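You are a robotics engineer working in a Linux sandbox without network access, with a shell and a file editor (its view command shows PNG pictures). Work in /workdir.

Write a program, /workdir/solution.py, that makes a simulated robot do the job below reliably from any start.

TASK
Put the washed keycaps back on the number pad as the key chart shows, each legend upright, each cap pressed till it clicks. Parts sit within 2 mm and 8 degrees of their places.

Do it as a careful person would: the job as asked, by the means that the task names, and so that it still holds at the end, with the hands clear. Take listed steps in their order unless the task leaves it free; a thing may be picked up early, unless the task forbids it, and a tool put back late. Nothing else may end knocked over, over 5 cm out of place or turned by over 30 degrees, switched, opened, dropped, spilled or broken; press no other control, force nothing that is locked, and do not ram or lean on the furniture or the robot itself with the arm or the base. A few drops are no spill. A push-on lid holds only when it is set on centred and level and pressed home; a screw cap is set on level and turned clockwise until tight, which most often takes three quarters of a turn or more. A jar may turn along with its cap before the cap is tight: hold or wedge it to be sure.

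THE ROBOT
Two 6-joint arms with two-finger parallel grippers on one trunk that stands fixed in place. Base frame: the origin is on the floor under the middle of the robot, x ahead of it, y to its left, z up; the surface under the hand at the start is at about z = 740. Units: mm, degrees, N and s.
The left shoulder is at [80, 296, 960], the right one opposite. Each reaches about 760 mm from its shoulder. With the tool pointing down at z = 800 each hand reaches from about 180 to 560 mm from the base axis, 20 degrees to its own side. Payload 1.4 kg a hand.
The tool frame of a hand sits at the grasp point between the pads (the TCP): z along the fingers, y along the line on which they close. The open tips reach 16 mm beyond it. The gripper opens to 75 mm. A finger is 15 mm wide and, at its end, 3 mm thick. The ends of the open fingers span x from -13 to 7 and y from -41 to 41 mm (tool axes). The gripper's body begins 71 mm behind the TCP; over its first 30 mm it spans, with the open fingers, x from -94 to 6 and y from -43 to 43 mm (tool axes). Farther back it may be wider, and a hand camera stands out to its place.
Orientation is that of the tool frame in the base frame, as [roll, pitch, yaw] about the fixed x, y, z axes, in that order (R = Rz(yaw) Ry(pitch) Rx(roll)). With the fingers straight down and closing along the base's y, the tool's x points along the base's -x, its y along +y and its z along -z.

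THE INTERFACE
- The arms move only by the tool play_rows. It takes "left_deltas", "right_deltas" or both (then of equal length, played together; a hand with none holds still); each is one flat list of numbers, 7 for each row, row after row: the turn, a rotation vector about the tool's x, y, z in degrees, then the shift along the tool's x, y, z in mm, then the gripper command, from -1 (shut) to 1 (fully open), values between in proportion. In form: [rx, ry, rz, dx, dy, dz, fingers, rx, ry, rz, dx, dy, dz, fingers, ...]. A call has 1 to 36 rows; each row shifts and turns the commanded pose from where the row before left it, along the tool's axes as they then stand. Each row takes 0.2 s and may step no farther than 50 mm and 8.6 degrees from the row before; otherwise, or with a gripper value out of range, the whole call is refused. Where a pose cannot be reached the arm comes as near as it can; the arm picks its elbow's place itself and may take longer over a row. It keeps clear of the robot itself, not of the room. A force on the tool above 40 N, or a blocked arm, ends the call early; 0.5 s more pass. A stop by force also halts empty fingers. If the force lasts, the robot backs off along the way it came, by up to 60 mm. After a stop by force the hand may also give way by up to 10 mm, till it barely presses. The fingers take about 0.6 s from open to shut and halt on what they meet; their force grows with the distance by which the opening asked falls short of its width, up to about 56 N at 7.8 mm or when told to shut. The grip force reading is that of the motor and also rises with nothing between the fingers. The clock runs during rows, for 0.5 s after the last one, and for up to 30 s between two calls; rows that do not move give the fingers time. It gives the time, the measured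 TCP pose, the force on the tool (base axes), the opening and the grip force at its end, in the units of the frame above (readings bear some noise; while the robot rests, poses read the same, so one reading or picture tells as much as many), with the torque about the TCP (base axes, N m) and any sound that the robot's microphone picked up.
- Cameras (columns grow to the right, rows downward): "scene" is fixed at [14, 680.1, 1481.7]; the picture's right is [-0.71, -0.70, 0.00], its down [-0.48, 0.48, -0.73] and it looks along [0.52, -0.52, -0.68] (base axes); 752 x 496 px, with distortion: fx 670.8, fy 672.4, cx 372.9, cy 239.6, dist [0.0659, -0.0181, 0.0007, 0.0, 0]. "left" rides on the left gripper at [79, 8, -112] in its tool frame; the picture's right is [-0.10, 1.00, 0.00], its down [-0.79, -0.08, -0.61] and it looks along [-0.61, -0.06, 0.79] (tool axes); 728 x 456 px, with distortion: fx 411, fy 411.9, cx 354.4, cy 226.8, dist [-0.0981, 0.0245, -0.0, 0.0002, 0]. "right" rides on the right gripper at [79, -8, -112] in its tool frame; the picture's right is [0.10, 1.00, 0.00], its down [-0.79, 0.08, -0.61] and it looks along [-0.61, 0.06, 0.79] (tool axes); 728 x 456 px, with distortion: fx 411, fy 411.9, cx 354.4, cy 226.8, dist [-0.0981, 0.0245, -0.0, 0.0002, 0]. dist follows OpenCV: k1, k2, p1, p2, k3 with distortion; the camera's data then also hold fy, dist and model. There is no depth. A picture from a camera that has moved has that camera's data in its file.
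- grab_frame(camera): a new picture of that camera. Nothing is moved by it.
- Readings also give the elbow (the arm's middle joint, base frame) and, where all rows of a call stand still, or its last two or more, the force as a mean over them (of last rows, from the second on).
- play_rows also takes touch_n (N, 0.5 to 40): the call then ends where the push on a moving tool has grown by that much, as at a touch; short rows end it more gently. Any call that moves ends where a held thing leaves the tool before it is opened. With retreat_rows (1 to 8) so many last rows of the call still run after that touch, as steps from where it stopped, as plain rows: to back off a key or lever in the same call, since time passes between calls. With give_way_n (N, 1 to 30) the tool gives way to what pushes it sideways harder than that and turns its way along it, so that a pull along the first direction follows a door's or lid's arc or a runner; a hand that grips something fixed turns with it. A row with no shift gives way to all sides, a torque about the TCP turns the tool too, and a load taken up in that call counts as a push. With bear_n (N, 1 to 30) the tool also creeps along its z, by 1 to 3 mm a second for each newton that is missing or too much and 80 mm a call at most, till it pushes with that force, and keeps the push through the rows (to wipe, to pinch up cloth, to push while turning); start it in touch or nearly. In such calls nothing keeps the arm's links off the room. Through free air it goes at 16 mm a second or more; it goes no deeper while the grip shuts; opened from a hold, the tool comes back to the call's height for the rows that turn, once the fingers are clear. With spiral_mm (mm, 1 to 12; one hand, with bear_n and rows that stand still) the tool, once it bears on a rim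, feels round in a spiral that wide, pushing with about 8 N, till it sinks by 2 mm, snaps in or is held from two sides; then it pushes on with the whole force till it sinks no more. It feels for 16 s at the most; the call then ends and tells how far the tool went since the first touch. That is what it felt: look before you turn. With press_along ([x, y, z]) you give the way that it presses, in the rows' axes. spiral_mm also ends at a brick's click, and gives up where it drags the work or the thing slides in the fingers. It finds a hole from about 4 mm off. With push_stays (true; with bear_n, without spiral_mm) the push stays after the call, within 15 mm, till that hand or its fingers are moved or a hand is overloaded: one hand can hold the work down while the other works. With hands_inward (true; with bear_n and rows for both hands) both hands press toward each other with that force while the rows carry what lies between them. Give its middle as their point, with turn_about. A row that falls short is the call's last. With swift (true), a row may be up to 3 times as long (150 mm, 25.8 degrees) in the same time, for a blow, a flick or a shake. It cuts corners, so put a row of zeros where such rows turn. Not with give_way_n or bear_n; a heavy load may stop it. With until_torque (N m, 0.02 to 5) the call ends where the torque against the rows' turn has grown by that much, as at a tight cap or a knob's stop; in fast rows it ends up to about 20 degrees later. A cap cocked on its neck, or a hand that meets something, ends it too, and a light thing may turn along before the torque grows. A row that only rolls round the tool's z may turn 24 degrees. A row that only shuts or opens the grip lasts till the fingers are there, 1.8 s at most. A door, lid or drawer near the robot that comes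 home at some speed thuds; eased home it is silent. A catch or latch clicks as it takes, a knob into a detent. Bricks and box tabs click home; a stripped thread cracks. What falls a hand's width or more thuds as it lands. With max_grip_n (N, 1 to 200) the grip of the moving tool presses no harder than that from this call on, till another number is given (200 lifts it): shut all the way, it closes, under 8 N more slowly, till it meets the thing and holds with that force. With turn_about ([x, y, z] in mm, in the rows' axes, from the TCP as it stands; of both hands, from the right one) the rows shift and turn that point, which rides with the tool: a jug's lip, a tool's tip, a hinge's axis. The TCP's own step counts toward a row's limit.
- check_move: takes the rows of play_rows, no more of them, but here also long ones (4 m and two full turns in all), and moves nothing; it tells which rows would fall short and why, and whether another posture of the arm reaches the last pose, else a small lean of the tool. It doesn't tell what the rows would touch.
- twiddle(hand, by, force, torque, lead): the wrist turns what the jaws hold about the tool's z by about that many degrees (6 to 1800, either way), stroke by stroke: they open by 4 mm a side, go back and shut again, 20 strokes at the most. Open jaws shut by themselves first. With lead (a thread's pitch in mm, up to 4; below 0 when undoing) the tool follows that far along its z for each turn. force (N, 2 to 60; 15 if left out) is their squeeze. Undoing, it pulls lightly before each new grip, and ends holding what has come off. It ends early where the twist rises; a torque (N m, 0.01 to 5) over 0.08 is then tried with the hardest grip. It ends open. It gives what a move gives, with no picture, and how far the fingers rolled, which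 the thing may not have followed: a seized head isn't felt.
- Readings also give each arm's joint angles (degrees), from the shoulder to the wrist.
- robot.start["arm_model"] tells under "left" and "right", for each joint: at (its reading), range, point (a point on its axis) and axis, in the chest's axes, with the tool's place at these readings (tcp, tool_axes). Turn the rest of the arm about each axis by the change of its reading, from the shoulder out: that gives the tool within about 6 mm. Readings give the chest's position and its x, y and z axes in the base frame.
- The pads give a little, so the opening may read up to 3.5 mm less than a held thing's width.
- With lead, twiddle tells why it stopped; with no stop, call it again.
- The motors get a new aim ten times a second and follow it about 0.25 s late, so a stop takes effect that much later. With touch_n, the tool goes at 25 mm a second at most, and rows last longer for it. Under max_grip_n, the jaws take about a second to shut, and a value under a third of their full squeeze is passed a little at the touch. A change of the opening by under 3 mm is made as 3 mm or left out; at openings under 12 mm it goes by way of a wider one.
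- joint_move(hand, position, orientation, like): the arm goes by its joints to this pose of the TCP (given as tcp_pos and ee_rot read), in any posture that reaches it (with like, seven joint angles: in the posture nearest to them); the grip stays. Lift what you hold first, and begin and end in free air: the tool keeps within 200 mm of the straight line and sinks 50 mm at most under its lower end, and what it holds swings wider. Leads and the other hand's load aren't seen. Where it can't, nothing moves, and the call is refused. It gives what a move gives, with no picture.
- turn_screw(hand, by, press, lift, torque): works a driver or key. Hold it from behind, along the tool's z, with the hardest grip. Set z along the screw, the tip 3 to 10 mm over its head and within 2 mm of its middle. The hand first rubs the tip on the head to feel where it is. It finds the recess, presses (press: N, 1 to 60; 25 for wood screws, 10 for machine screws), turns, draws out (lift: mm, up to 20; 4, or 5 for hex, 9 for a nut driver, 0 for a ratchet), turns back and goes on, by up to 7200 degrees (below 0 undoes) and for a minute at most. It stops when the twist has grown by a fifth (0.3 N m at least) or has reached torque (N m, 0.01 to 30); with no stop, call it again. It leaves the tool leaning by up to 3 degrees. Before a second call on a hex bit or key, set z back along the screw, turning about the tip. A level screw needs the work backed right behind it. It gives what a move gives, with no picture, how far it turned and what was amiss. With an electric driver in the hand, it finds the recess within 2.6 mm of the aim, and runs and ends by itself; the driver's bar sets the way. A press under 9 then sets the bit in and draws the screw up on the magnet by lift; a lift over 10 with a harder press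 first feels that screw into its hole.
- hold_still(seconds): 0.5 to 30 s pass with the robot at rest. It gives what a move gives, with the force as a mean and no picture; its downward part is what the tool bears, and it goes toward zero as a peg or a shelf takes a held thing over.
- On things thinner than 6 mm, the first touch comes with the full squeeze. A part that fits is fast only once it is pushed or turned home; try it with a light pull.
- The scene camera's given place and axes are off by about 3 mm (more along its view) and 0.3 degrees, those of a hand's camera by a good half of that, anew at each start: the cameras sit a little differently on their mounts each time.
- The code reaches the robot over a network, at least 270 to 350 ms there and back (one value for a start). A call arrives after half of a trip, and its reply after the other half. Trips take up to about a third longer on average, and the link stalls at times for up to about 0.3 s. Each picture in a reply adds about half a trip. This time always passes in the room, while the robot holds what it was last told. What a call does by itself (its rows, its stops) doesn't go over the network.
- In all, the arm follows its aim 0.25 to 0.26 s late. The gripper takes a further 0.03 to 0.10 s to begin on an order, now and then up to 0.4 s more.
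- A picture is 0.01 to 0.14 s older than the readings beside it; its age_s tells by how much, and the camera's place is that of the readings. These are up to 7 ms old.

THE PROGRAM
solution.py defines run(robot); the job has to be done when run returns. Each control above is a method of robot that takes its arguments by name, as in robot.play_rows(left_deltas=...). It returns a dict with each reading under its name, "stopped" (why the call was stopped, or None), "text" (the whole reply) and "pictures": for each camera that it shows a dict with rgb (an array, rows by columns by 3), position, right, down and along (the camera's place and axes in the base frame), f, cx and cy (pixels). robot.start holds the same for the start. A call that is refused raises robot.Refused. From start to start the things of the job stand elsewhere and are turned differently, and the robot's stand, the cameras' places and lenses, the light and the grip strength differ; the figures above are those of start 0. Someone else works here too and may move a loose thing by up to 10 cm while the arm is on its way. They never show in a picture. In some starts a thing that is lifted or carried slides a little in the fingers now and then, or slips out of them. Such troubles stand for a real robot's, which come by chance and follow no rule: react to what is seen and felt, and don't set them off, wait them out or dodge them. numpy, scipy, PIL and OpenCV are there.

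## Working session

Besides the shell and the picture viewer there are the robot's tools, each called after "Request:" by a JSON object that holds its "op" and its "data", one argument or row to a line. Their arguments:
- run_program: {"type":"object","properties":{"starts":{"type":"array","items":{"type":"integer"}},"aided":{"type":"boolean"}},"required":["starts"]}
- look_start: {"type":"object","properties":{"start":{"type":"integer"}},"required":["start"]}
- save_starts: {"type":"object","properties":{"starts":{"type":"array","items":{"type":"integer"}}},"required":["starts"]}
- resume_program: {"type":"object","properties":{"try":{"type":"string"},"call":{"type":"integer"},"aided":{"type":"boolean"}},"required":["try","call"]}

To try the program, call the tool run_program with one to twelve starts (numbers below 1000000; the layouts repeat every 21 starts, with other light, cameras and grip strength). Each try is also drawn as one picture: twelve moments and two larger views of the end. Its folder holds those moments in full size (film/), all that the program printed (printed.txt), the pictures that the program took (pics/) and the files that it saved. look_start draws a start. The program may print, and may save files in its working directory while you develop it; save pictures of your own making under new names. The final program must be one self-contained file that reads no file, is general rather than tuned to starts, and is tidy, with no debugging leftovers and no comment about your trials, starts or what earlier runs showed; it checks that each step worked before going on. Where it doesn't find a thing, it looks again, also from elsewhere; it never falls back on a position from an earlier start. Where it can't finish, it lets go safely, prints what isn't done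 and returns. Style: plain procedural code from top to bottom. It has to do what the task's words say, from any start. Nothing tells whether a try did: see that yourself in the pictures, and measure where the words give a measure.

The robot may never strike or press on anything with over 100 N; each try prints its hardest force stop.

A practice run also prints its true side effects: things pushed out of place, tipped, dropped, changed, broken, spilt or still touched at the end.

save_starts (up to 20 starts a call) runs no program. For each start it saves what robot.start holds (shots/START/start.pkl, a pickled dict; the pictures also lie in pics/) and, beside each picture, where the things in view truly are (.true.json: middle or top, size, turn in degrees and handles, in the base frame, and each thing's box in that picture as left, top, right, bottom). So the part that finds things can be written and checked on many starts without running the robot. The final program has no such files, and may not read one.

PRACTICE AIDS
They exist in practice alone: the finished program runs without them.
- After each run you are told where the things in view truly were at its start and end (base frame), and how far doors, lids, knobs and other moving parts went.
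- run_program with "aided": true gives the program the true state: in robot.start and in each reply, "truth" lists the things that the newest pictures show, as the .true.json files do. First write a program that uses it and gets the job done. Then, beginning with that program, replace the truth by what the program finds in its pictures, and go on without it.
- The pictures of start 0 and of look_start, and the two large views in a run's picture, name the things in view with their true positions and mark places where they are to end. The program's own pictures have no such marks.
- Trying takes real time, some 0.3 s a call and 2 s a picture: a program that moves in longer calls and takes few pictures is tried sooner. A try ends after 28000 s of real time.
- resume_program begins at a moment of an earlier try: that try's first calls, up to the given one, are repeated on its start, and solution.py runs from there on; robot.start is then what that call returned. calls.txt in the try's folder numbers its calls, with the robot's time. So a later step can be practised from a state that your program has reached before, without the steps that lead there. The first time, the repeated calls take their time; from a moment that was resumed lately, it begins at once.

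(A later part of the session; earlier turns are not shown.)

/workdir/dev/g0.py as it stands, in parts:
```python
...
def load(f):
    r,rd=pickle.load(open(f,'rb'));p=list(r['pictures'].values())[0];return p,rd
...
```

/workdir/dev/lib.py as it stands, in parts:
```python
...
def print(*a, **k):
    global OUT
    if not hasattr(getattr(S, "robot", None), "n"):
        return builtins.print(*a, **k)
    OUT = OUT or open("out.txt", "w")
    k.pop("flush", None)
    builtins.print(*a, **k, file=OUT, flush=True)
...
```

```bash
cd /workdir; cat src/b_edges.py src/d_see.py; cat dev/ed.py; cat dev/r2.py
```

```text
# ---------------------------------------------------------------- solid models

EDGES = np.array([(0, 1), (1, 2), (2, 3), (3, 0), (4, 5), (5, 6), (6, 7), (7, 4), (0, 4), (1, 5), (2, 6), (3, 7)])
FACES = np.array([(0, 1, 5), (1, 2, 6), (2, 3, 7), (3, 0, 4), (4, 5, 6), (0, 2, 1)])
TOP_FACE = 4


def block(middle, foot, top, z0, z1):
    """The eight corners of a tapered block with the given half sizes at foot and top."""
    signs = np.array([(1, 1), (-1, 1), (-1, -1), (1, -1)])
    return np.r_[np.c_[signs * foot + middle, [z0] * 4], np.c_[signs * top + middle, [z1] * 4]]


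def colour_of(key):
    return ORANGE if key == "Enter" else DARK if key in ("Num", "/", "*", "-", "+") else LIGHT


def extra_size(key):
    return np.array([key in ("+", "Enter"), key == "0"]) * PITCH / 2


def cap_corners(key):
    return block((0, 0), 9 + extra_size(key), 6.87 + extra_size(key), 0, CAP_HEIGHT)


def resting(key, roll):
    """The pose of a cap that rests at the origin, rolled backwards by so much about its longer axis."""
    R = turn((0, -roll, 0)) @ turn((0, 0, 90 if roll and extra_size(key)[0] else 0))
    corners = cap_corners(key) @ R.T
    return frame(R, -np.r_[corners[:, :2].mean(0), corners[:, 2].min()])


def cap_model(key, roll=0):
    colour = DARK_TIPPED if roll and colour_of(key) == DARK else colour_of(key)
    return apply(resting(key, roll), cap_corners(key))[None], np.array([colour])


def symmetry(key, roll):
    """The least turn on the table after which a cap's outline is the same."""
    return 360 if roll % 180 else 180 if extra_size(key).any() else 90


def seat(key):
    return shift(*np.multiply(CHART[key], PITCH), SEAT_Z)


def pad_model(seated):
    solids = [block((5.27, 0), (62, 46.13), (62, 46.13), 2, PLATE_Z - 0.8),
              block((0, 0), (48.62, 39.05), (48.62, 39.05), PLATE_Z - 0.02, PLATE_Z)]
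    colours = [CASE, PLATE]
    for key in CHART:
        at = seat(key)[:2, 3]
        solids.append(block(at, 6.96, 5.32, PLATE_Z, PLATE_Z + 4.67))
        solids.append(block(at, (2.6, 3.35), (2.6, 3.35), PLATE_Z + 4.67, PLATE_Z + 8.04))
        colours += [BLACK, RED]
        if key in seated:
            solids.append(apply(seat(key), cap_corners(key)))
            colours.append(colour_of(key))
        else:
            solids += [block(at, half, half, PLATE_Z + 8.04, STEM_TOP) for half in ((1.95, 0.55), (0.55, 1.95))]
            colours += [RED, RED]
    return np.array(solids), np.array(colours)


TIP = np.array([6.4, 0, 15.0])


def gripper_model(width):
    """Both fingers and the gripper's body, in the tool frame."""
    solids = []
    for inner in (-width / 2 - 1e-3, width / 2 + 1e-3):
        rings = [[(front, inner, z), (back, inner, z),
                  (back, inner + np.sign(inner) * thick, z), (front, inner + np.sign(inner) * thick, z)]
                 for front, back, thick, z in ((6.4, -5.3, 2.75, 14.8), (6.2, -25.4, 7.56, -11.3), (7, -42.8, 23.95, -53.2))]
        solids += [rings[1] + rings[0], rings[2] + rings[1]]
    half = (50, 62)
    solids.append(block((-44, 0), half, half, -85, -57))
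    return np.array(solids, float), np.full(5, FINGER)


def placed(T, model):
    return apply(T, model[0]), model[1]


def joined(models):
    return np.concatenate([m[0] for m in models]), np.concatenate([m[1] for m in models])


# ---------------------------------------------------------------- fitting models to a picture

def contrast(a, b):
    """The direction of the change of colour from b to a; against the mat, without what shading would give."""
    change, other = COLOURS[a] - COLOURS[b], a + b - MAT
    if MAT in (a, b) and other != FINGER:
        shaded = COLOURS[MAT if other in (LIGHT, ORANGE) else other]
        part = 1 if other in (LIGHT, ORANGE, DARK_TIPPED) else 0.85
        change = change - part * shaded * (change @ shaded) / (shaded @ shaded)
    return change / max(norm(change), 1)


CONTRAST = np.array([[contrast(a, b) for b in range(len(COLOURS))] for a in range(len(COLOURS))])


def project(picture, points):
    x, y = points[..., 0] / points[..., 2], points[..., 1] / points[..., 2]
    k1, k2, p1, p2, k3 = picture["dist"]
    r = x * x + y * y
    return np.stack([picture["f"] * (x * k + 2 * p1 * x * y + p2 * (r + 2 * x * x)) + picture["cx"],
                     picture["fy"] * (y * k + p1 * (r + 2 * y * y) + 2 * p2 * x * y) + picture["cy"]], -1)


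def rays(picture, pixels):
    K = np.array([[picture["f"], 0, picture["cx"]], [0, picture["fy"], picture["cy"]], [0, 0, 1]])
    plain = cv2.undistortPoints(np.asarray(pixels, float).reshape(-1, 1, 2), K, np.asarray(picture["dist"], float))
    return np.c_[plain[:, 0], np.ones(len(plain))]


def cast(solids, directions):
    """For each ray from the camera: the depth, solid and face that it meets first."""
    a, b, c = (solids[:, FACES[:, i]] for i in range(3))
    normals = np.cross(b - a, c - a)
    normals *= np.sign((normals * (a - solids.mean(1)[:, None])).sum(2))[..., None]
    offsets = (normals * a).sum(2)
    outline = solids[..., :2] / np.maximum(solids[..., 2:], 1)
    depth, solid, face = np.full(len(directions), 1e9), np.full(len(directions), -1), np.zeros(len(directions), int)
    x, y = directions[:, 0], directions[:, 1]
    for i, (low, high) in enumerate(zip(outline.min(1), outline.max(1))):
        k = np.nonzero((x >= low[0]) & (x <= high[0]) & (y >= low[1]) & (y <= high[1]))[0]
        slope = directions[k] @ normals[i].T
        t = offsets[i] / np.where(abs(slope) < 1e-9, 1e-9, slope)
        entry = np.where(slope < 0, t, 0)
        first = entry.max(1)
        hit = (first < np.where(slope >= 0, t, 1e9).min(1)) & (first < depth[k])
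        depth[k[hit]], solid[k[hit]], face[k[hit]] = first[hit], i, entry.argmax(1)[hit]
    return depth, solid, face


def edge_points(picture, scene, count, spacing=3.0):
    """Points on the visible edges of the scene's first solids, their normals, and the change of colour across."""
    solids, colours = scene
    starts, ends = (solids[:count, EDGES[:, i]].reshape(-1, 3) for i in range(2))
    across = ends / ends[:, 2:] - starts / starts[:, 2:]
    length = norm(across, axis=1) * picture["f"] * (np.minimum(starts[:, 2], ends[:, 2]) > 20)
    n = np.clip((length - 2) // spacing, 0, 150).astype(int)
    edge = np.repeat(np.arange(len(n)), n)
    part = (np.arange(len(edge)) - np.repeat(np.cumsum(n) - n, n) + 1) / (n[edge] + 1)
    points = starts[edge] + (ends - starts)[edge] * part[:, None]
    normals = across[edge][:, [1, 0, 2]] * (-1, 1, 0) / norm(across[edge], axis=1)[:, None]
    directions, pixels = points / points[:, 2:], project(picture, points)
    inside = ((pixels > 4) & (pixels < np.array(picture["rgb"].shape[1::-1]) - 5) & (abs(directions[:, :2]) < 1.2)).all(1)
    points, normals, directions = points[inside], normals[inside], directions[inside]
    probes = [directions + normals * offset / picture["f"] for offset in (0, 0.3, -0.3, 1.6, -1.6)]
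    depth, solid, _ = (a.reshape(5, -1) for a in cast(solids, np.vstack(probes)))
    seen = np.r_[colours, MAT][solid]
    good = (depth[0] > points[:, 2] - 0.3) & (seen[1] == seen[3]) & (seen[2] == seen[4]) & (seen[1] != seen[2])
    return points[good], normals[good], CONTRAST[seen[1], seen[2]][good]


def find_edges(picture, points, normals, change, reach):
    """Search across each model edge for the picture's edge: its place, direction and weight."""
    pixels = project(picture, points)
    normals = project(picture, points + normals * 0.01) - pixels
    normals /= norm(normals, axis=1)[:, None]
    steps = np.arange(-reach - 2, reach + 2.01, 0.25)
    line = (pixels[:, None] + normals[:, None] * steps[:, None]).astype(np.float32)
    values = cv2.remap(picture["rgb"], line[..., 0], line[..., 1], cv2.INTER_CUBIC, borderMode=cv2.BORDER_REPLICATE)
    profile = np.einsum("nsc,nc->ns", values, change)
    slope = gaussian_filter1d(profile, 2.5, axis=1, order=1) * 4
    i, k = np.arange(len(slope)), 8 + (slope * np.exp(-0.5 * (steps / (1.5 * reach)) ** 2))[:, 8:-8].argmax(1)
    for _ in range(2):
        k = k + np.where(slope[i, k + 1] > slope[i, k], 1, np.where(slope[i, k - 1] > slope[i, k], -1, 0))
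    before, peak, after = slope[i, k - 1], slope[i, k], slope[i, k + 1]
    offset = steps[k] + np.clip(0.5 * (before - after) / np.minimum(before - 2 * peak + after, -1e-6), -1, 1) / 4
    weight = np.minimum(peak / 10, 1) * ((peak > 2.5) & (peak >= before) & (peak >= after))
    return pixels + normals * offset[:, None], normals, weight


def slid(picture, T, model, others, reach):
    """Slide a model across the picture, by up to so many pixels, to where its edges match best."""
    points, normals, change = edge_points(picture, joined([placed(T, model)] + others), len(model[0]), 5.0)
    if len(points) < 10:
        return T
    smooth = cv2.GaussianBlur(picture["rgb"], (0, 0), 1.2)
    steps = np.arange(-reach, reach + 0.1, 1.5)
    moves = np.dstack(np.meshgrid(steps, steps)).reshape(-1, 2)
    pixels = project(picture, points)[:, None] + moves
    ahead, behind = (cv2.remap(smooth, (pixels + side * normals[:, None, :2]).astype(np.float32), None,
                               cv2.INTER_LINEAR, borderMode=cv2.BORDER_REPLICATE) for side in (1.5, -1.5))
    match = np.tanh(np.einsum("nsc,nc->ns", ahead - behind, change) / 25).mean(0)
    return shift(*moves[match.argmax()] * points[:, 2].mean() / picture["f"], 0) @ T


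def fit(picture, T, model, others, spread, reaches=(6, 4, 2, 2)):
    """Refine a model's pose T in the camera's frame by its edges.

    spread is how far T may be off, about and along the model's own axes. Gives the pose,
    the information that the picture holds on it, and the share and count of matching edges."""
    guess, prior = T, np.diag(1 / np.square(np.array(spread, float)))
    for reach in reaches:
        points, normals, change = edge_points(picture, joined([placed(T, model)] + others), len(model[0]))
        if len(points) < 10:
            return SimpleNamespace(T=guess, information=np.zeros((6, 6)), share=0.0, count=0, points=0)
        found, normals, strength = find_edges(picture, points, normals, change, reach)
        points = apply(inv(T), points)
        pixels = project(picture, apply(T, points))
        J = np.stack([((project(picture, apply(T @ pose(d / 100), points)) - pixels) * normals).sum(1) * 100
                      for d in np.eye(6)], 1)
        for _ in range(4):
            error = ((found - project(picture, apply(T, points))) * normals).sum(1)
            weight = strength / (1 + (4 * error / reach) ** 2)
            information = J.T @ (J * weight[:, None])
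            T = T @ pose(np.linalg.solve(information + prior, J.T @ (weight * error) + prior @ six(inv(T) @ guess)))
    good = (strength > 0) & (abs(error) < 0.8)
    if DEBUG:  #DEV
        picture.setdefault("marks", []).append((found - normals * error[:, None], good))  #DEV
    return SimpleNamespace(T=T, information=information, share=good.mean(), count=int(good.sum()), points=len(good))


# ---------------------------------------------------------------- finding things

def developed(picture):
    """A copy of the picture with its colours balanced on the green mat, and a mask of what is not mat."""
    rgb = picture["rgb"].astype(np.float32)
    smooth = cv2.GaussianBlur(rgb, (0, 0), 1.0)
    logs = np.log(smooth + 3)
    hue = logs[..., 1:2] - logs[..., ::2]
    green = (hue[..., 0] > 0.2) & (hue.sum(2) > 0.5) & (hue[..., 1] > 0.05)
    if not green.any():
        green[:] = True
    mask = (np.median(hue[green], axis=0) - hue > (0.16, 0.2)).any(2).astype(np.uint8)
    for operation in (cv2.MORPH_OPEN, cv2.MORPH_CLOSE):
        mask = cv2.morphologyEx(mask, operation, np.ones((3, 3), np.uint8))
    gain = COLOURS[MAT] / np.maximum(np.median(smooth[green], axis=0), 1)
    return dict(picture, rgb=rgb * gain.astype(np.float32), things=mask > 0)


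def snapshot(hand, tag=""):
    reply = S.robot.grab_frame(camera=hand)
    picture = developed(reply["pictures"][hand])
    keep(hand, picture, reply, tag)  #DEV
    return picture


def own_gripper(hand):
    return placed(inv(S.mount[hand]), gripper_model(S.reading[hand + "_width"]))


def calibrate(hand, picture):
    """Find how the camera truly sits on the hand, from the outline of the open fingers."""
    solids, colours = gripper_model(S.reading[hand + "_width"])
    given = inv(pose(MOUNT[hand]))
    seen = fit(picture, given, (solids[:4], colours[:4]), [placed(given, (solids[4:], colours[4:]))],
               (0.1, 0.1, 0.1, 4, 4, 4), (12, 8, 5, 3, 2, 2))
    if seen.count > S.calibrated[hand]:
        S.mount[hand], S.calibrated[hand] = inv(seen.T), seen.count
    return seen


def outline_mask(picture, solids, margin=0):
    mask = np.zeros(picture["rgb"].shape[:2], np.uint8)
    for solid in solids:
        line = solid[EDGES[:, 0]] + (solid[EDGES[:, 1]] - solid[EDGES[:, 0]]) * np.linspace(0, 1, 5)[:, None, None]
        line = line[line[..., 2] > 5]
        line = line[(abs(line[:, :2]) < 1.6 * line[:, 2:]).all(1)]
        if len(line) > 2:
            hull = cv2.convexHull((project(picture, line) * 16).round().astype(np.int32))
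            cv2.fillConvexPoly(mask, hull, 1, shift=4)
    return cv2.dilate(mask, np.ones((2 * margin + 1,) * 2, np.uint8)) > 0


def on_plane(picture, camera, pixel, z):
    direction = camera[:3, :3] @ rays(picture, pixel)[0]
    return camera[:3, 3] + direction * (z - camera[2, 3]) / min(direction[2], -0.05)


def sampled(picture, image, points):
    """The image at points given in the camera's frame; zero where they are out of view."""
    ahead = (abs(points[..., :2]) < 1.3 * points[..., 2:]).all(-1)
    pixels = np.where(ahead[..., None], project(picture, np.where(ahead[..., None], points, 1)), -9)
    return cv2.remap(np.asarray(image, np.float32), pixels.astype(np.float32), None, cv2.INTER_LINEAR)


def search_pad(hand, picture, front):
    """Look for the pad anywhere in the picture, by comparing its drawn likeness with a view from above."""
    camera, model = camera_pose(hand), pad_model(S.seated)
    step, level = 1.5, TABLE_Z + 20
    x, y = np.meshgrid(np.arange(250, 800, step), np.arange(-250, 450, step), indexing="ij")
    points = apply(inv(camera), np.dstack([x, y, np.full_like(x, level)]))
    known = sampled(picture, ~outline_mask(picture, joined(front)[0], 5), points)[..., None] > 0.99
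    view = (sampled(picture, picture["rgb"] / COLOURS[MAT], points) - 1) * known
    view = cv2.GaussianBlur(np.clip(view, -1, 1.2), (0, 0), 1.2)
    near = np.dstack([*np.meshgrid(*[np.arange(-60, 61) * step] * 2, indexing="ij"), np.zeros((121, 121))])
    guesses = []
    for yaw in range(-30, 31, 6):
        place = np.array([520, 100, level])
        for _ in range(2):
            directions = apply(inv(camera), place + near).reshape(-1, 3)
            solids = placed(inv(camera) @ flat(*place[:2], yaw), model)[0]
            hit = cast(solids, directions / np.maximum(directions[:, 2:], 1))[1]
            likeness = (COLOURS[np.r_[model[1], MAT][hit]] / COLOURS[MAT] - 1).reshape(121, 121, 3)
            likeness = cv2.GaussianBlur(likeness.astype(np.float32), (0, 0), 1.2)
            match = cv2.matchTemplate(view, likeness, cv2.TM_CCORR_NORMED)
            i, j = np.unravel_index(np.nan_to_num(match).argmax(), match.shape)
            place = np.array([x[i + 60, 0], y[0, j + 60], level])
        guesses.append((match[i, j], flat(*place[:2], yaw)))
    guesses.sort(key=lambda guess: -guess[0])
    fits = [fit(picture, inv(camera) @ T, model, front, (6, 6, 6, 15, 15, 15), (8, 6, 4, 3, 2, 2))
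            for _, T in guesses[:3]]
    return max(fits, key=lambda seen: seen.share * seen.count)


def farther(T, distance):
    return shift(*T[:3, 3] * distance / norm(T[:3, 3])) @ T


def fit_cap(picture, T, kind, roll, others, spread):
    """Fit a cap by its edges. Pale caps look a little larger, and so nearer, than they are; dark ones smaller."""
    nearer = -1.2 if colour_of(kind) == DARK else 1.15
    seen = fit(picture, farther(T, -nearer), cap_model(kind, roll), others, spread, (4, 3, 2, 2))
    seen.T, seen.kind, seen.roll = farther(seen.T, nearer), kind, roll
    return seen


def kinds_like(pixels):
    """A key of each shape that comes in the colour of these pixels."""
    red, _, blue = np.median(pixels, axis=0)
    if blue < 0.75 * red:
        return ["Enter"]
    red, _, blue = np.median(pixels[pixels.sum(1) >= np.percentile(pixels.sum(1), 55)], axis=0)
    return ["1", "0"] if blue < 1.055 * red else ["-", "+"]


def fit_patch(picture, camera, patch, hidden, front, roll):
    """Fit a cap that lies this way up to a patch of the picture that is of about a cap's size."""
    pixels = np.argwhere(patch)
    middle, (top, left), (bottom, right) = pixels.mean(0)[::-1], np.maximum(pixels.min(0) - 30, 0), pixels.max(0) + 30
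    part, shown = patch[top:bottom, left:right], ~hidden[top:bottom, left:right]
    tries = []
    for kind in kinds_like(picture["rgb"][patch]):
        corners = cap_model(kind, roll)[0][0]
        place = on_plane(picture, camera, middle, TABLE_Z + corners[:, 2].mean())
        for yaw in range(0, symmetry(kind, roll), 10):
            T = flat(*place[:2], yaw)
            hull = cv2.convexHull(project(picture, apply(inv(camera) @ T, corners)).astype(np.float32))
            moments = cv2.moments(hull)
            centre = np.array([moments["m10"], moments["m01"]]) / moments["m00"]
            T[:2, 3] += (place - on_plane(picture, camera, centre, place[2]))[:2]
            drawn = np.zeros(part.shape, np.uint8)
            cv2.fillConvexPoly(drawn, ((hull + middle - centre - (left, top)) * 16).astype(np.int32), 1, shift=4)
            both = drawn[part].sum()
            tries.append((both / (len(pixels) + drawn[shown].sum() - both), kind, T))
    tries.sort(key=lambda t: -t[0])
    other_ways = [t for t in tries if abs(wrap(yaw_of(t[2]) - yaw_of(tries[0][2]))) > 45 and roll == ON_SIDE]
    fits = []
    for overlap, kind, T in tries[:1] + other_ways[:1]:
        fits.append(fit_cap(picture, inv(camera) @ T, kind, roll, front, (1.5, 1.5, 10, 5, 5, 5)))
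        fits[-1].overlap = overlap
    return max(fits, key=merit)


def merit(seen):
    return seen.share + 2 * seen.overlap


def find_caps(hand, picture, front):
    """Fit a cap to each cap-sized patch on the mat; front lists the models of what else is in view."""
    camera, hidden = camera_pose(hand), outline_mask(picture, joined(front)[0], 4)
    rim = np.pad(hidden[3:-3, 3:-3], 3, constant_values=True)
    rim = cv2.dilate(rim.astype(np.uint8), np.ones((3, 3), np.uint8)) > 0
    count, labels, stats, middles = cv2.connectedComponentsWithStats((picture["things"] & ~hidden).astype(np.uint8))
    found = []
    for i in range(1, count):
        distance = apply(inv(camera), on_plane(picture, camera, middles[i], TABLE_Z + 6))[2]
        if not 150 < stats[i, 4] * (distance / picture["f"]) ** 2 < 1500 or distance > 450:
            continue
        patch = labels == i
        whole = rim[patch].sum() < 0.8 * np.sqrt(stats[i, 4])
        seen = fit_patch(picture, camera, patch, hidden, front, UPRIGHT)
        if whole and norm(seen.T[:3, 3]) < 340 and read_legend(top_face(picture, seen.T, seen.kind), seen.kind) is None:
            seen = max([seen] + [fit_patch(picture, camera, patch, hidden, front, roll) for roll in (ON_SIDE, ON_TOP)],
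                       key=merit)
        seen.whole = whole and seen.overlap > 0.7
        if seen.overlap > 0.6 and seen.share > 0.5 or whole and seen.overlap > 0.75:
            found.append(seen)
    return found


def sub(path, old, new, count=1):
    s=open('/workdir/src/'+path).read()
    assert s.count(old)==count, (path, old, s.count(old))
    open('/workdir/src/'+path,'w').write(s.replace(old,new))
def between(path, start, end, new):
    s=open('/workdir/src/'+path).read()
    i=s.index(start); j=s.index(end,i+1) if end else len(s)
    open('/workdir/src/'+path,'w').write(s[:i]+new+s[j:])
STOP_AFTER = 4
MAX_CALLS = 330
def run(robot):
    rng = np.random.default_rng(int(abs(robot.start["left_tcp_pos"][0] * 1000 + robot.start["right_tcp_pos"][1] * 10)))
    MISHAPS.extend([(0, rng.uniform(-70, -10), rng.uniform(5, 50), rng.uniform(0, 10)), (1, -130, 30, 25), (2, rng.uniform(-6, 6), rng.uniform(-6, 6), -5), (3, rng.uniform(-20, 0), rng.uniform(-25, 0), 0)])
    try:
        begin(Counted(robot))
        for hand in HANDS:
            calibrate(hand, developed(robot.start["pictures"][hand]))
        survey()
        work()
    finally:
        dump()
```

```bash
cd /workdir; ls runs | tail -30; ls runs/035*13* 2>/dev/null; ls runs/$(ls runs | grep 035 | head -1)
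```

```text
033_start14
033_start15
033_start16
033_start17
033_start19
033_start3
033_start4
033_start7
034_start13
035_start1
035_start12
035_start13
035_start14
035_start15
035_start17
035_start18
035_start2
035_start4
035_start7
035_start8
035_start9
036_start4
037_start4
038_start4
039_start4
040_start4
041_start4
042_start4
043_start4
044_start15
calls.txt
ck106.pkl
ck11.pkl
ck141.pkl
ck154.pkl
ck177.pkl
ck191.pkl
ck212.pkl
ck229.pkl
ck251.pkl
ck264.pkl
ck286.pkl
ck301.pkl
ck331.pkl
ck356.pkl
ck378.pkl
ck401.pkl
ck421.pkl
ck441.pkl
ck456.pkl
ck486.pkl
ck500.pkl
ck523.pkl
ck540.pkl
ck560.pkl
ck58.pkl
ck78.pkl
film
film.png
lite.pkl
out.txt
pics
pics.npy
printed.txt
solution.py
calls.txt
ck10.pkl
ck111.pkl
ck134.pkl
ck154.pkl
ck181.pkl
ck196.pkl
ck223.pkl
ck243.pkl
ck256.pkl
ck275.pkl
ck296.pkl
ck310.pkl
ck332.pkl
ck346.pkl
ck370.pkl
ck391.pkl
ck417.pkl
ck443.pkl
ck471.pkl
ck486.pkl
ck515.pkl
ck67.pkl
ck81.pkl
film
film.png
lite.pkl
out.txt
pics
pics.npy
printed.txt
solution.py
```

```bash
cd /workdir; cat runs/035_start13/printed.txt | cut -c1-600 | tail -20; grep -h "SEATED" runs/035_*/out.txt | awk '{print $3, $4, $5}' | sort | uniq -c; grep -h "SEATED" runs/035_*/out.txt | grep -v "True clicked True" | cut -c1-200; df -h /workdir | tail -1; du -sh runs
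```

```text
      4   
    204 True clicked True
  NOT SEATED
  NOT SEATED
  NOT SEATED
  NOT SEATED
/dev/vda        252G   21G   61G  26% /
19G	runs
```

```bash
cd /workdir; grep -n "minus\|SEATED -\|CAP -" runs/035_start13/out.txt | cut -c1-250 | head -30; tail -5 runs/035_start13/out.txt | cut -c1-250
```

```text
69:CAP - time 104 [([419.0, 77.0, 746.0], 69.0, 0, [740.0, 752.0])]
101:CAP - time 141 [([422.0, 87.0, 746.0], 179.0, 0, [740.0, 752.0])]
143:  SEATED - True clicked True (0.9606023, array([0.25, 0.  ])) [([561.0, 21.0, 770.0], -91.0, 0, [764.0, 776.0])]
      pad 0.71 431 shown 1.0 [ 0.18 -0.02  0.02  0.26  0.54  0.26]
  SEATED 0 True clicked True (0.9573928, array([0.25, 0.25])) [([486.0, 66.0, 770.0], 90.0, 0, [764.0, 776.0])]
   #587 t 1324 r 30 rows p [296.3, -460.0, 955.1] aim-q [-0.06 -0.37  0.27 -0.24 -0.62 -0.82] F [0.5, -0.2, -0.4] w 74.9 0.1 
      went [-0.32 -0.8  -0.59] [ 0.06  0.37 -0.27  0.24  0.62  0.82]
END 17 [] {}
```

```bash
cd /workdir; ls runs/035_start13/film; python - <<'E'
import pickle
s,L=pickle.load(open('runs/035_start13/lite.pkl','rb'))
for e in L:
    t=[(x['name'],x.get('centre'),{k:v for k,v in x.items() if k not in('name','centre','yaw','size','box')}) for x in (e['truth'] or []) if 'minus' in x['name']]
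    if t: print(e['call'],t)
E
```

```text
00_0s.png
01_47s.png
02_95s.png
03_141s.png
04_205s.png
05_289s.png
06_458s.png
07_637s.png
08_839s.png
09_982s.png
10_1148s.png
11_1324s.png
5 [('minus keycap', [419.0, 77.0, 746.0], {'tilt': 0, 'foot_top_z': [740.0, 752.0]})]
7 [('minus keycap', [419.0, 77.0, 746.0], {'tilt': 0, 'foot_top_z': [740.0, 752.0]})]
11 [('minus keycap', [419.0, 77.0, 746.0], {'tilt': 0, 'foot_top_z': [740.0, 752.0]})]
13 [('minus keycap', [419.0, 77.0, 746.0], {'tilt': 0, 'foot_top_z': [740.0, 752.0]})]
15 [('minus keycap', [419.0, 77.0, 746.0], {'tilt': 0, 'foot_top_z': [740.0, 752.0]})]
17 [('minus keycap', [419.0, 77.0, 746.0], {'tilt': 0, 'foot_top_z': [740.0, 752.0]})]
20 [('minus keycap', [419.0, 77.0, 746.0], {'tilt': 0, 'foot_top_z': [740.0, 752.0]})]
22 [('minus keycap', [419.0, 77.0, 746.0], {'tilt': 0, 'foot_top_z': [740.0, 752.0]})]
24 [('minus keycap', [419.0, 77.0, 746.0], {'tilt': 0, 'foot_top_z': [740.0, 752.0]})]
26 [('minus keycap', [419.0, 77.0, 746.0], {'tilt': 0, 'foot_top_z': [740.0, 752.0]})]
28 [('minus keycap', [419.0, 77.0, 746.0], {'tilt': 0, 'foot_top_z': [740.0, 752.0]})]
30 [('minus keycap', [419.0, 77.0, 746.0], {'tilt': 0, 'foot_top_z': [740.0, 752.0]})]
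32 [('minus keycap', [419.0, 77.0, 746.0], {'tilt': 0, 'foot_top_z': [740.0, 752.0]})]
35 [('minus keycap', [419.0, 77.0, 746.0], {'tilt': 0, 'foot_top_z': [740.0, 752.0]}), ('minus switch stem', [561.0, 21.0, 765.0], {'moves': 'slides', 'axis': [0.0, 0.0, -1.0], 'now': -0.0, 'shut_open': [0.0, 3.0]})]
37 [('minus keycap', [419.0, 77.0, 746.0], {'tilt': 0, 'foot_top_z': [740.0, 752.0]})]
39 [('minus keycap', [419.0, 77.0, 746.0], {'tilt': 0, 'foot_top_z': [740.0, 752.0]}), ('minus switch stem', [561.0, 21.0, 765.0], {'moves': 'slides', 'axis': [0.0, 0.0, -1.0], 'now': -0.0, 'shut_open': [0.0, 3.0]})]
41 [('minus keycap', [419.0, 77.0, 746.0], {'tilt': 0, 'foot_top_z': [740.0, 752.0]}), ('minus switch stem', [561.0, 21.0, 765.0], {'moves': 'slides', 'axis': [0.0, 0.0, -1.0], 'now': -0.0, 'shut_open': [0.0, 3.0]})]
43 [('minus keycap', [419.0, 77.0, 746.0], {'tilt': 0, 'foot_top_z': [740.0, 752.0]})]
45 [('minus keycap', [419.0, 77.0, 746.0], {'tilt': 0, 'foot_top_z': [740.0, 752.0]})]
49 [('minus keycap', [419.0, 77.0, 746.0], {'tilt': 0, 'foot_top_z': [740.0, 752.0]})]
51 [('minus keycap', [419.0, 76.0, 747.0], {'tilt': 2, 'foot_top_z': [740.0, 754.0]})]
54 [('minus keycap', [424.0, 89.0, 766.0], {'tilt': 1, 'foot_top_z': [759.0, 772.0]})]
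61 [('minus keycap', [422.0, 87.0, 746.0], {'tilt': 0, 'foot_top_z': [740.0, 752.0]})]
63 [('minus keycap', [422.0, 87.0, 746.0], {'tilt': 0, 'foot_top_z': [740.0, 752.0]})]
65 [('minus keycap', [421.0, 87.0, 746.0], {'tilt': 0, 'foot_top_z': [740.0, 753.0]})]
68 [('minus keycap', [561.0, 22.0, 795.0], {'tilt': 0, 'foot_top_z': [788.0, 801.0]}), ('minus switch stem', [561.0, 21.0, 765.0], {'moves': 'slides', 'axis': [0.0, 0.0, -1.0], 'now': -0.0, 'shut_open': [0.0, 3.0]})]
70 [('minus keycap', [561.0, 21.0, 786.0], {'tilt': 1, 'foot_top_z': [780.0, 793.0]}), ('minus switch stem', [561.0, 21.0, 765.0], {'moves': 'slides', 'axis': [0.0, 0.0, -1.0], 'now': -0.0, 'shut_open': [0.0, 3.0]})]
72 [('minus keycap', [561.0, 21.0, 768.0], {'tilt': 1, 'foot_top_z': [762.0, 775.0]})]
78 [('minus keycap', [561.0, 21.0, 770.0], {'tilt': 0, 'foot_top_z': [764.0, 776.0]})]
81 [('minus keycap', [561.0, 21.0, 770.0], {'tilt': 0, 'foot_top_z': [764.0, 776.0]})]
85 [('minus keycap', [561.0, 21.0, 770.0], {'tilt': 0, 'foot_top_z': [764.0, 776.0]})]
87 [('minus keycap', [561.0, 21.0, 770.0], {'tilt': 0, 'foot_top_z': [764.0, 776.0]})]
89 [('minus keycap', [561.0, 21.0, 770.0], {'tilt': 0, 'foot_top_z': [764.0, 776.0]})]
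92 [('minus keycap', [561.0, 21.0, 770.0], {'tilt': 0, 'foot_top_z': [764.0, 776.0]})]
98 [('minus keycap', [561.0, 21.0, 770.0], {'tilt': 0, 'foot_top_z': [764.0, 776.0]})]
100 [('minus keycap', [561.0, 21.0, 770.0], {'tilt': 0, 'foot_top_z': [764.0, 776.0]})]
106 [('minus keycap', [561.0, 21.0, 770.0], {'tilt': 0, 'foot_top_z': [764.0, 776.0]})]
109 [('minus keycap', [561.0, 21.0, 770.0], {'tilt': 0, 'foot_top_z': [764.0, 776.0]})]
111 [('minus keycap', [561.0, 21.0, 770.0], {'tilt': 0, 'foot_top_z': [764.0, 776.0]})]
114 [('minus keycap', [561.0, 21.0, 770.0], {'tilt': 0, 'foot_top_z': [764.0, 776.0]})]
116 [('minus keycap', [561.0, 21.0, 770.0], {'tilt': 0, 'foot_top_z': [764.0, 776.0]})]
119 [('minus keycap', [561.0, 21.0, 770.0], {'tilt': 0, 'foot_top_z': [764.0, 776.0]})]
121 [('minus keycap', [561.0, 21.0, 770.0], {'tilt': 0, 'foot_top_z': [764.0, 776.0]})]
124 [('minus keycap', [561.0, 21.0, 770.0], {'tilt': 0, 'foot_top_z': [764.0, 776.0]})]
129 [('minus keycap', [561.0, 21.0, 770.0], {'tilt': 0, 'foot_top_z': [764.0, 776.0]})]
132 [('minus keycap', [561.0, 21.0, 770.0], {'tilt': 0, 'foot_top_z': [764.0, 776.0]})]
134 [('minus keycap', [561.0, 21.0, 770.0], {'tilt': 0, 'foot_top_z': [764.0, 776.0]})]
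141 [('minus keycap', [561.0, 20.0, 770.0], {'tilt': 0, 'foot_top_z': [764.0, 776.0]})]
143 [('minus keycap', [561.0, 20.0, 770.0], {'tilt': 0, 'foot_top_z': [764.0, 776.0]})]
145 [('minus keycap', [561.0, 20.0, 770.0], {'tilt': 0, 'foot_top_z': [764.0, 776.0]})]
147 [('minus keycap', [561.0, 20.0, 770.0], {'tilt': 0, 'foot_top_z': [764.0, 776.0]})]
150 [('minus keycap', [561.0, 20.0, 770.0], {'tilt': 0, 'foot_top_z': [764.0, 776.0]})]
156 [('minus keycap', [561.0, 20.0, 770.0], {'tilt': 0, 'foot_top_z': [764.0, 776.0]})]
160 [('minus keycap', [561.0, 20.0, 770.0], {'tilt': 0, 'foot_top_z': [764.0, 776.0]})]
162 [('minus keycap', [561.0, 20.0, 770.0], {'tilt': 0, 'foot_top_z': [764.0, 776.0]})]
165 [('minus keycap', [561.0, 20.0, 770.0], {'tilt': 0, 'foot_top_z': [764.0, 776.0]})]
169 [('minus keycap', [561.0, 20.0, 770.0], {'tilt': 0, 'foot_top_z': [764.0, 776.0]})]
171 [('minus keycap', [561.0, 20.0, 770.0], {'tilt': 0, 'foot_top_z': [764.0, 776.0]})]
177 [('minus keycap', [562.0, 20.0, 770.0], {'tilt': 0, 'foot_top_z': [764.0, 776.0]})]
180 [('minus keycap', [562.0, 20.0, 770.0], {'tilt': 0, 'foot_top_z': [764.0, 776.0]})]
182 [('minus keycap', [562.0, 20.0, 770.0], {'tilt': 0, 'foot_top_z': [764.0, 776.0]})]
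184 [('minus keycap', [562.0, 20.0, 770.0], {'tilt': 0, 'foot_top_z': [764.0, 776.0]})]
187 [('minus keycap', [562.0, 20.0, 770.0], {'tilt': 0, 'foot_top_z': [764.0, 776.0]})]
194 [('minus keycap', [562.0, 20.0, 770.0], {'tilt': 0, 'foot_top_z': [764.0, 776.0]})]
197 [('minus keycap', [562.0, 20.0, 770.0], {'tilt': 0, 'foot_top_z': [764.0, 776.0]})]
199 [('minus keycap', [562.0, 20.0, 770.0], {'tilt': 0, 'foot_top_z': [764.0, 776.0]})]
202 [('minus keycap', [562.0, 20.0, 770.0], {'tilt': 0, 'foot_top_z': [764.0, 776.0]})]
204 [('minus keycap', [562.0, 20.0, 770.0], {'tilt': 0, 'foot_top_z': [764.0, 776.0]})]
206 [('minus keycap', [562.0, 20.0, 770.0], {'tilt': 0, 'foot_top_z': [764.0, 776.0]})]
212 [('minus keycap', [562.0, 20.0, 770.0], {'tilt': 0, 'foot_top_z': [764.0, 776.0]})]
216 [('minus keycap', [562.0, 20.0, 770.0], {'tilt': 0, 'foot_top_z': [764.0, 776.0]})]
220 [('minus keycap', [562.0, 20.0, 770.0], {'tilt': 0, 'foot_top_z': [764.0, 776.0]})]
222 [('minus keycap', [562.0, 20.0, 770.0], {'tilt': 0, 'foot_top_z': [764.0, 776.0]})]
225 [('minus keycap', [562.0, 20.0, 770.0], {'tilt': 0, 'foot_top_z': [764.0, 776.0]})]
232 [('minus keycap', [562.0, 20.0, 770.0], {'tilt': 0, 'foot_top_z': [764.0, 776.0]})]
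235 [('minus keycap', [562.0, 20.0, 770.0], {'tilt': 0, 'foot_top_z': [764.0, 776.0]})]
237 [('minus keycap', [562.0, 20.0, 770.0], {'tilt': 0, 'foot_top_z': [764.0, 776.0]})]
240 [('minus keycap', [562.0, 20.0, 770.0], {'tilt': 0, 'foot_top_z': [764.0, 776.0]})]
243 [('minus keycap', [562.0, 20.0, 770.0], {'tilt': 0, 'foot_top_z': [764.0, 776.0]})]
245 [('minus keycap', [562.0, 20.0, 770.0], {'tilt': 0, 'foot_top_z': [764.0, 776.0]})]
251 [('minus keycap', [562.0, 20.0, 770.0], {'tilt': 0, 'foot_top_z': [764.0, 776.0]})]
253 [('minus keycap', [562.0, 20.0, 770.0], {'tilt': 0, 'foot_top_z': [764.0, 776.0]})]
255 [('minus keycap', [562.0, 20.0, 770.0], {'tilt': 0, 'foot_top_z': [764.0, 776.0]})]
257 [('minus keycap', [562.0, 20.0, 770.0], {'tilt': 0, 'foot_top_z': [764.0, 776.0]})]
260 [('minus keycap', [562.0, 20.0, 770.0], {'tilt': 0, 'foot_top_z': [764.0, 776.0]})]
266 [('minus keycap', [562.0, 20.0, 770.0], {'tilt': 0, 'foot_top_z': [764.0, 776.0]})]
269 [('minus keycap', [562.0, 20.0, 770.0], {'tilt': 0, 'foot_top_z': [764.0, 776.0]})]
271 [('minus keycap', [562.0, 20.0, 770.0], {'tilt': 0, 'foot_top_z': [764.0, 776.0]})]
274 [('minus keycap', [562.0, 20.0, 770.0], {'tilt': 0, 'foot_top_z': [764.0, 776.0]})]
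278 [('minus keycap', [562.0, 20.0, 770.0], {'tilt': 0, 'foot_top_z': [764.0, 776.0]})]
280 [('minus keycap', [562.0, 20.0, 770.0], {'tilt': 0, 'foot_top_z': [764.0, 776.0]})]
286 [('minus keycap', [561.0, 19.0, 770.0], {'tilt': 0, 'foot_top_z': [764.0, 776.0]})]
289 [('minus keycap', [561.0, 19.0, 770.0], {'tilt': 0, 'foot_top_z': [764.0, 776.0]})]
292 [('minus keycap', [561.0, 19.0, 770.0], {'tilt': 0, 'foot_top_z': [764.0, 776.0]})]
294 [('minus keycap', [561.0, 19.0, 770.0], {'tilt': 0, 'foot_top_z': [764.0, 776.0]})]
297 [('minus keycap', [561.0, 19.0, 770.0], {'tilt': 0, 'foot_top_z': [764.0, 776.0]})]
306 [('minus keycap', [561.0, 19.0, 770.0], {'tilt': 0, 'foot_top_z': [764.0, 776.0]})]
313 [('minus keycap', [561.0, 19.0, 770.0], {'tilt': 0, 'foot_top_z': [764.0, 776.0]})]
315 [('minus keycap', [561.0, 19.0, 770.0], {'tilt': 0, 'foot_top_z': [764.0, 776.0]})]
318 [('minus keycap', [561.0, 19.0, 770.0], {'tilt': 0, 'foot_top_z': [764.0, 776.0]})]
321 [('minus keycap', [561.0, 19.0, 770.0], {'tilt': 0, 'foot_top_z': [764.0, 776.0]})]
323 [('minus keycap', [561.0, 19.0, 770.0], {'tilt': 0, 'foot_top_z': [764.0, 776.0]})]
325 [('minus keycap', [561.0, 19.0, 770.0], {'tilt': 0, 'foot_top_z': [764.0, 776.0]})]
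331 [('minus keycap', [562.0, 18.0, 770.0], {'tilt': 0, 'foot_top_z': [764.0, 776.0]})]
333 [('minus keycap', [562.0, 18.0, 770.0], {'tilt': 0, 'foot_top_z': [764.0, 776.0]})]
338 [('minus keycap', [562.0, 18.0, 770.0], {'tilt': 0, 'foot_top_z': [764.0, 776.0]})]
340 [('minus keycap', [562.0, 18.0, 770.0], {'tilt': 0, 'foot_top_z': [764.0, 776.0]})]
343 [('minus keycap', [562.0, 18.0, 770.0], {'tilt': 0, 'foot_top_z': [764.0, 776.0]})]
348 [('minus keycap', [562.0, 18.0, 770.0], {'tilt': 0, 'foot_top_z': [764.0, 776.0]})]
350 [('minus keycap', [562.0, 18.0, 770.0], {'tilt': 0, 'foot_top_z': [764.0, 776.0]})]
356 [('minus keycap', [562.0, 18.0, 770.0], {'tilt': 0, 'foot_top_z': [764.0, 776.0]})]
359 [('minus keycap', [562.0, 18.0, 770.0], {'tilt': 0, 'foot_top_z': [764.0, 776.0]})]
361 [('minus keycap', [562.0, 18.0, 770.0], {'tilt': 0, 'foot_top_z': [764.0, 776.0]})]
363 [('minus keycap', [562.0, 18.0, 770.0], {'tilt': 0, 'foot_top_z': [764.0, 776.0]})]
366 [('minus keycap', [562.0, 18.0, 770.0], {'tilt': 0, 'foot_top_z': [764.0, 776.0]})]
370 [('minus keycap', [562.0, 18.0, 770.0], {'tilt': 0, 'foot_top_z': [764.0, 776.0]})]
372 [('minus keycap', [562.0, 18.0, 770.0], {'tilt': 0, 'foot_top_z': [764.0, 776.0]})]
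378 [('minus keycap', [562.0, 18.0, 770.0], {'tilt': 0, 'foot_top_z': [764.0, 776.0]})]
381 [('minus keycap', [562.0, 18.0, 770.0], {'tilt': 0, 'foot_top_z': [764.0, 776.0]})]
384 [('minus keycap', [562.0, 18.0, 770.0], {'tilt': 0, 'foot_top_z': [764.0, 776.0]})]
386 [('minus keycap', [562.0, 18.0, 770.0], {'tilt': 0, 'foot_top_z': [764.0, 776.0]})]
390 [('minus keycap', [562.0, 18.0, 770.0], {'tilt': 0, 'foot_top_z': [764.0, 776.0]})]
393 [('minus keycap', [562.0, 18.0, 770.0], {'tilt': 0, 'foot_top_z': [764.0, 776.0]})]
395 [('minus keycap', [562.0, 18.0, 770.0], {'tilt': 0, 'foot_top_z': [764.0, 776.0]})]
401 [('minus keycap', [562.0, 18.0, 770.0], {'tilt': 0, 'foot_top_z': [764.0, 776.0]})]
403 [('minus keycap', [562.0, 18.0, 770.0], {'tilt': 0, 'foot_top_z': [764.0, 776.0]})]
406 [('minus keycap', [562.0, 18.0, 770.0], {'tilt': 0, 'foot_top_z': [764.0, 776.0]})]
408 [('minus keycap', [562.0, 18.0, 770.0], {'tilt': 0, 'foot_top_z': [764.0, 776.0]})]
411 [('minus keycap', [562.0, 18.0, 770.0], {'tilt': 0, 'foot_top_z': [764.0, 776.0]})]
413 [('minus keycap', [562.0, 18.0, 770.0], {'tilt': 0, 'foot_top_z': [764.0, 776.0]})]
415 [('minus keycap', [562.0, 18.0, 770.0], {'tilt': 0, 'foot_top_z': [764.0, 776.0]})]
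421 [('minus keycap', [562.0, 18.0, 770.0], {'tilt': 0, 'foot_top_z': [764.0, 776.0]})]
423 [('minus keycap', [562.0, 18.0, 770.0], {'tilt': 0, 'foot_top_z': [764.0, 776.0]})]
425 [('minus keycap', [562.0, 18.0, 770.0], {'tilt': 0, 'foot_top_z': [764.0, 776.0]})]
427 [('minus keycap', [562.0, 18.0, 770.0], {'tilt': 0, 'foot_top_z': [764.0, 776.0]})]
430 [('minus keycap', [562.0, 18.0, 770.0], {'tilt': 0, 'foot_top_z': [764.0, 776.0]})]
433 [('minus keycap', [562.0, 18.0, 770.0], {'tilt': 0, 'foot_top_z': [764.0, 776.0]})]
435 [('minus keycap', [562.0, 18.0, 770.0], {'tilt': 0, 'foot_top_z': [764.0, 776.0]})]
441 [('minus keycap', [562.0, 17.0, 770.0], {'tilt': 0, 'foot_top_z': [764.0, 776.0]})]
445 [('minus keycap', [562.0, 17.0, 770.0], {'tilt': 0, 'foot_top_z': [764.0, 776.0]})]
447 [('minus keycap', [562.0, 17.0, 770.0], {'tilt': 0, 'foot_top_z': [764.0, 776.0]})]
449 [('minus keycap', [562.0, 17.0, 770.0], {'tilt': 0, 'foot_top_z': [764.0, 776.0]})]
452 [('minus keycap', [562.0, 17.0, 770.0], {'tilt': 0, 'foot_top_z': [764.0, 776.0]})]
459 [('minus keycap', [562.0, 17.0, 770.0], {'tilt': 0, 'foot_top_z': [764.0, 776.0]})]
462 [('minus keycap', [562.0, 17.0, 770.0], {'tilt': 0, 'foot_top_z': [764.0, 776.0]})]
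464 [('minus keycap', [562.0, 17.0, 770.0], {'tilt': 0, 'foot_top_z': [764.0, 776.0]})]
467 [('minus keycap', [562.0, 17.0, 770.0], {'tilt': 0, 'foot_top_z': [764.0, 776.0]})]
471 [('minus keycap', [562.0, 17.0, 770.0], {'tilt': 0, 'foot_top_z': [764.0, 776.0]})]
474 [('minus keycap', [562.0, 17.0, 770.0], {'tilt': 0, 'foot_top_z': [764.0, 776.0]})]
478 [('minus keycap', [562.0, 17.0, 770.0], {'tilt': 0, 'foot_top_z': [764.0, 776.0]})]
480 [('minus keycap', [562.0, 17.0, 770.0], {'tilt': 0, 'foot_top_z': [764.0, 776.0]})]
486 [('minus keycap', [562.0, 17.0, 770.0], {'tilt': 0, 'foot_top_z': [764.0, 776.0]})]
488 [('minus keycap', [562.0, 17.0, 770.0], {'tilt': 0, 'foot_top_z': [764.0, 776.0]})]
491 [('minus keycap', [562.0, 17.0, 770.0], {'tilt': 0, 'foot_top_z': [764.0, 776.0]})]
493 [('minus keycap', [562.0, 17.0, 770.0], {'tilt': 0, 'foot_top_z': [764.0, 776.0]})]
496 [('minus keycap', [562.0, 17.0, 770.0], {'tilt': 0, 'foot_top_z': [764.0, 776.0]})]
502 [('minus keycap', [562.0, 17.0, 770.0], {'tilt': 0, 'foot_top_z': [764.0, 776.0]})]
505 [('minus keycap', [562.0, 17.0, 770.0], {'tilt': 0, 'foot_top_z': [764.0, 776.0]})]
507 [('minus keycap', [562.0, 17.0, 770.0], {'tilt': 0, 'foot_top_z': [764.0, 776.0]})]
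510 [('minus keycap', [562.0, 17.0, 770.0], {'tilt': 0, 'foot_top_z': [764.0, 776.0]})]
513 [('minus keycap', [562.0, 17.0, 770.0], {'tilt': 0, 'foot_top_z': [764.0, 776.0]})]
515 [('minus keycap', [562.0, 17.0, 770.0], {'tilt': 0, 'foot_top_z': [764.0, 776.0]})]
523 [('minus keycap', [562.0, 17.0, 770.0], {'tilt': 0, 'foot_top_z': [764.0, 776.0]})]
526 [('minus keycap', [562.0, 17.0, 770.0], {'tilt': 0, 'foot_top_z': [764.0, 776.0]})]
531 [('minus keycap', [562.0, 17.0, 770.0], {'tilt': 0, 'foot_top_z': [764.0, 776.0]})]
533 [('minus keycap', [562.0, 17.0, 770.0], {'tilt': 0, 'foot_top_z': [764.0, 776.0]})]
536 [('minus keycap', [562.0, 17.0, 770.0], {'tilt': 0, 'foot_top_z': [764.0, 776.0]})]
542 [('minus keycap', [562.0, 17.0, 770.0], {'tilt': 0, 'foot_top_z': [764.0, 776.0]})]
544 [('minus keycap', [562.0, 17.0, 770.0], {'tilt': 0, 'foot_top_z': [764.0, 776.0]})]
546 [('minus keycap', [562.0, 17.0, 770.0], {'tilt': 0, 'foot_top_z': [764.0, 776.0]})]
549 [('minus keycap', [562.0, 17.0, 770.0], {'tilt': 0, 'foot_top_z': [764.0, 776.0]})]
551 [('minus keycap', [562.0, 17.0, 770.0], {'tilt': 0, 'foot_top_z': [764.0, 776.0]})]
553 [('minus keycap', [561.0, 17.0, 770.0], {'tilt': 0, 'foot_top_z': [764.0, 776.0]})]
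560 [('minus keycap', [561.0, 17.0, 770.0], {'tilt': 0, 'foot_top_z': [764.0, 776.0]})]
562 [('minus keycap', [561.0, 17.0, 770.0], {'tilt': 0, 'foot_top_z': [764.0, 776.0]})]
564 [('minus keycap', [561.0, 17.0, 770.0], {'tilt': 0, 'foot_top_z': [764.0, 776.0]})]
566 [('minus keycap', [561.0, 17.0, 770.0], {'tilt': 0, 'foot_top_z': [764.0, 776.0]})]
569 [('minus keycap', [561.0, 17.0, 770.0], {'tilt': 0, 'foot_top_z': [764.0, 776.0]})]
575 [('minus keycap', [561.0, 17.0, 770.0], {'tilt': 0, 'foot_top_z': [764.0, 776.0]})]
577 [('minus keycap', [561.0, 17.0, 770.0], {'tilt': 0, 'foot_top_z': [764.0, 776.0]})]
579 [('minus keycap', [562.0, 17.0, 770.0], {'tilt': 0, 'foot_top_z': [764.0, 776.0]})]
585 [('minus keycap', [561.0, 17.0, 770.0], {'tilt': 0, 'foot_top_z': [764.0, 776.0]})]
```

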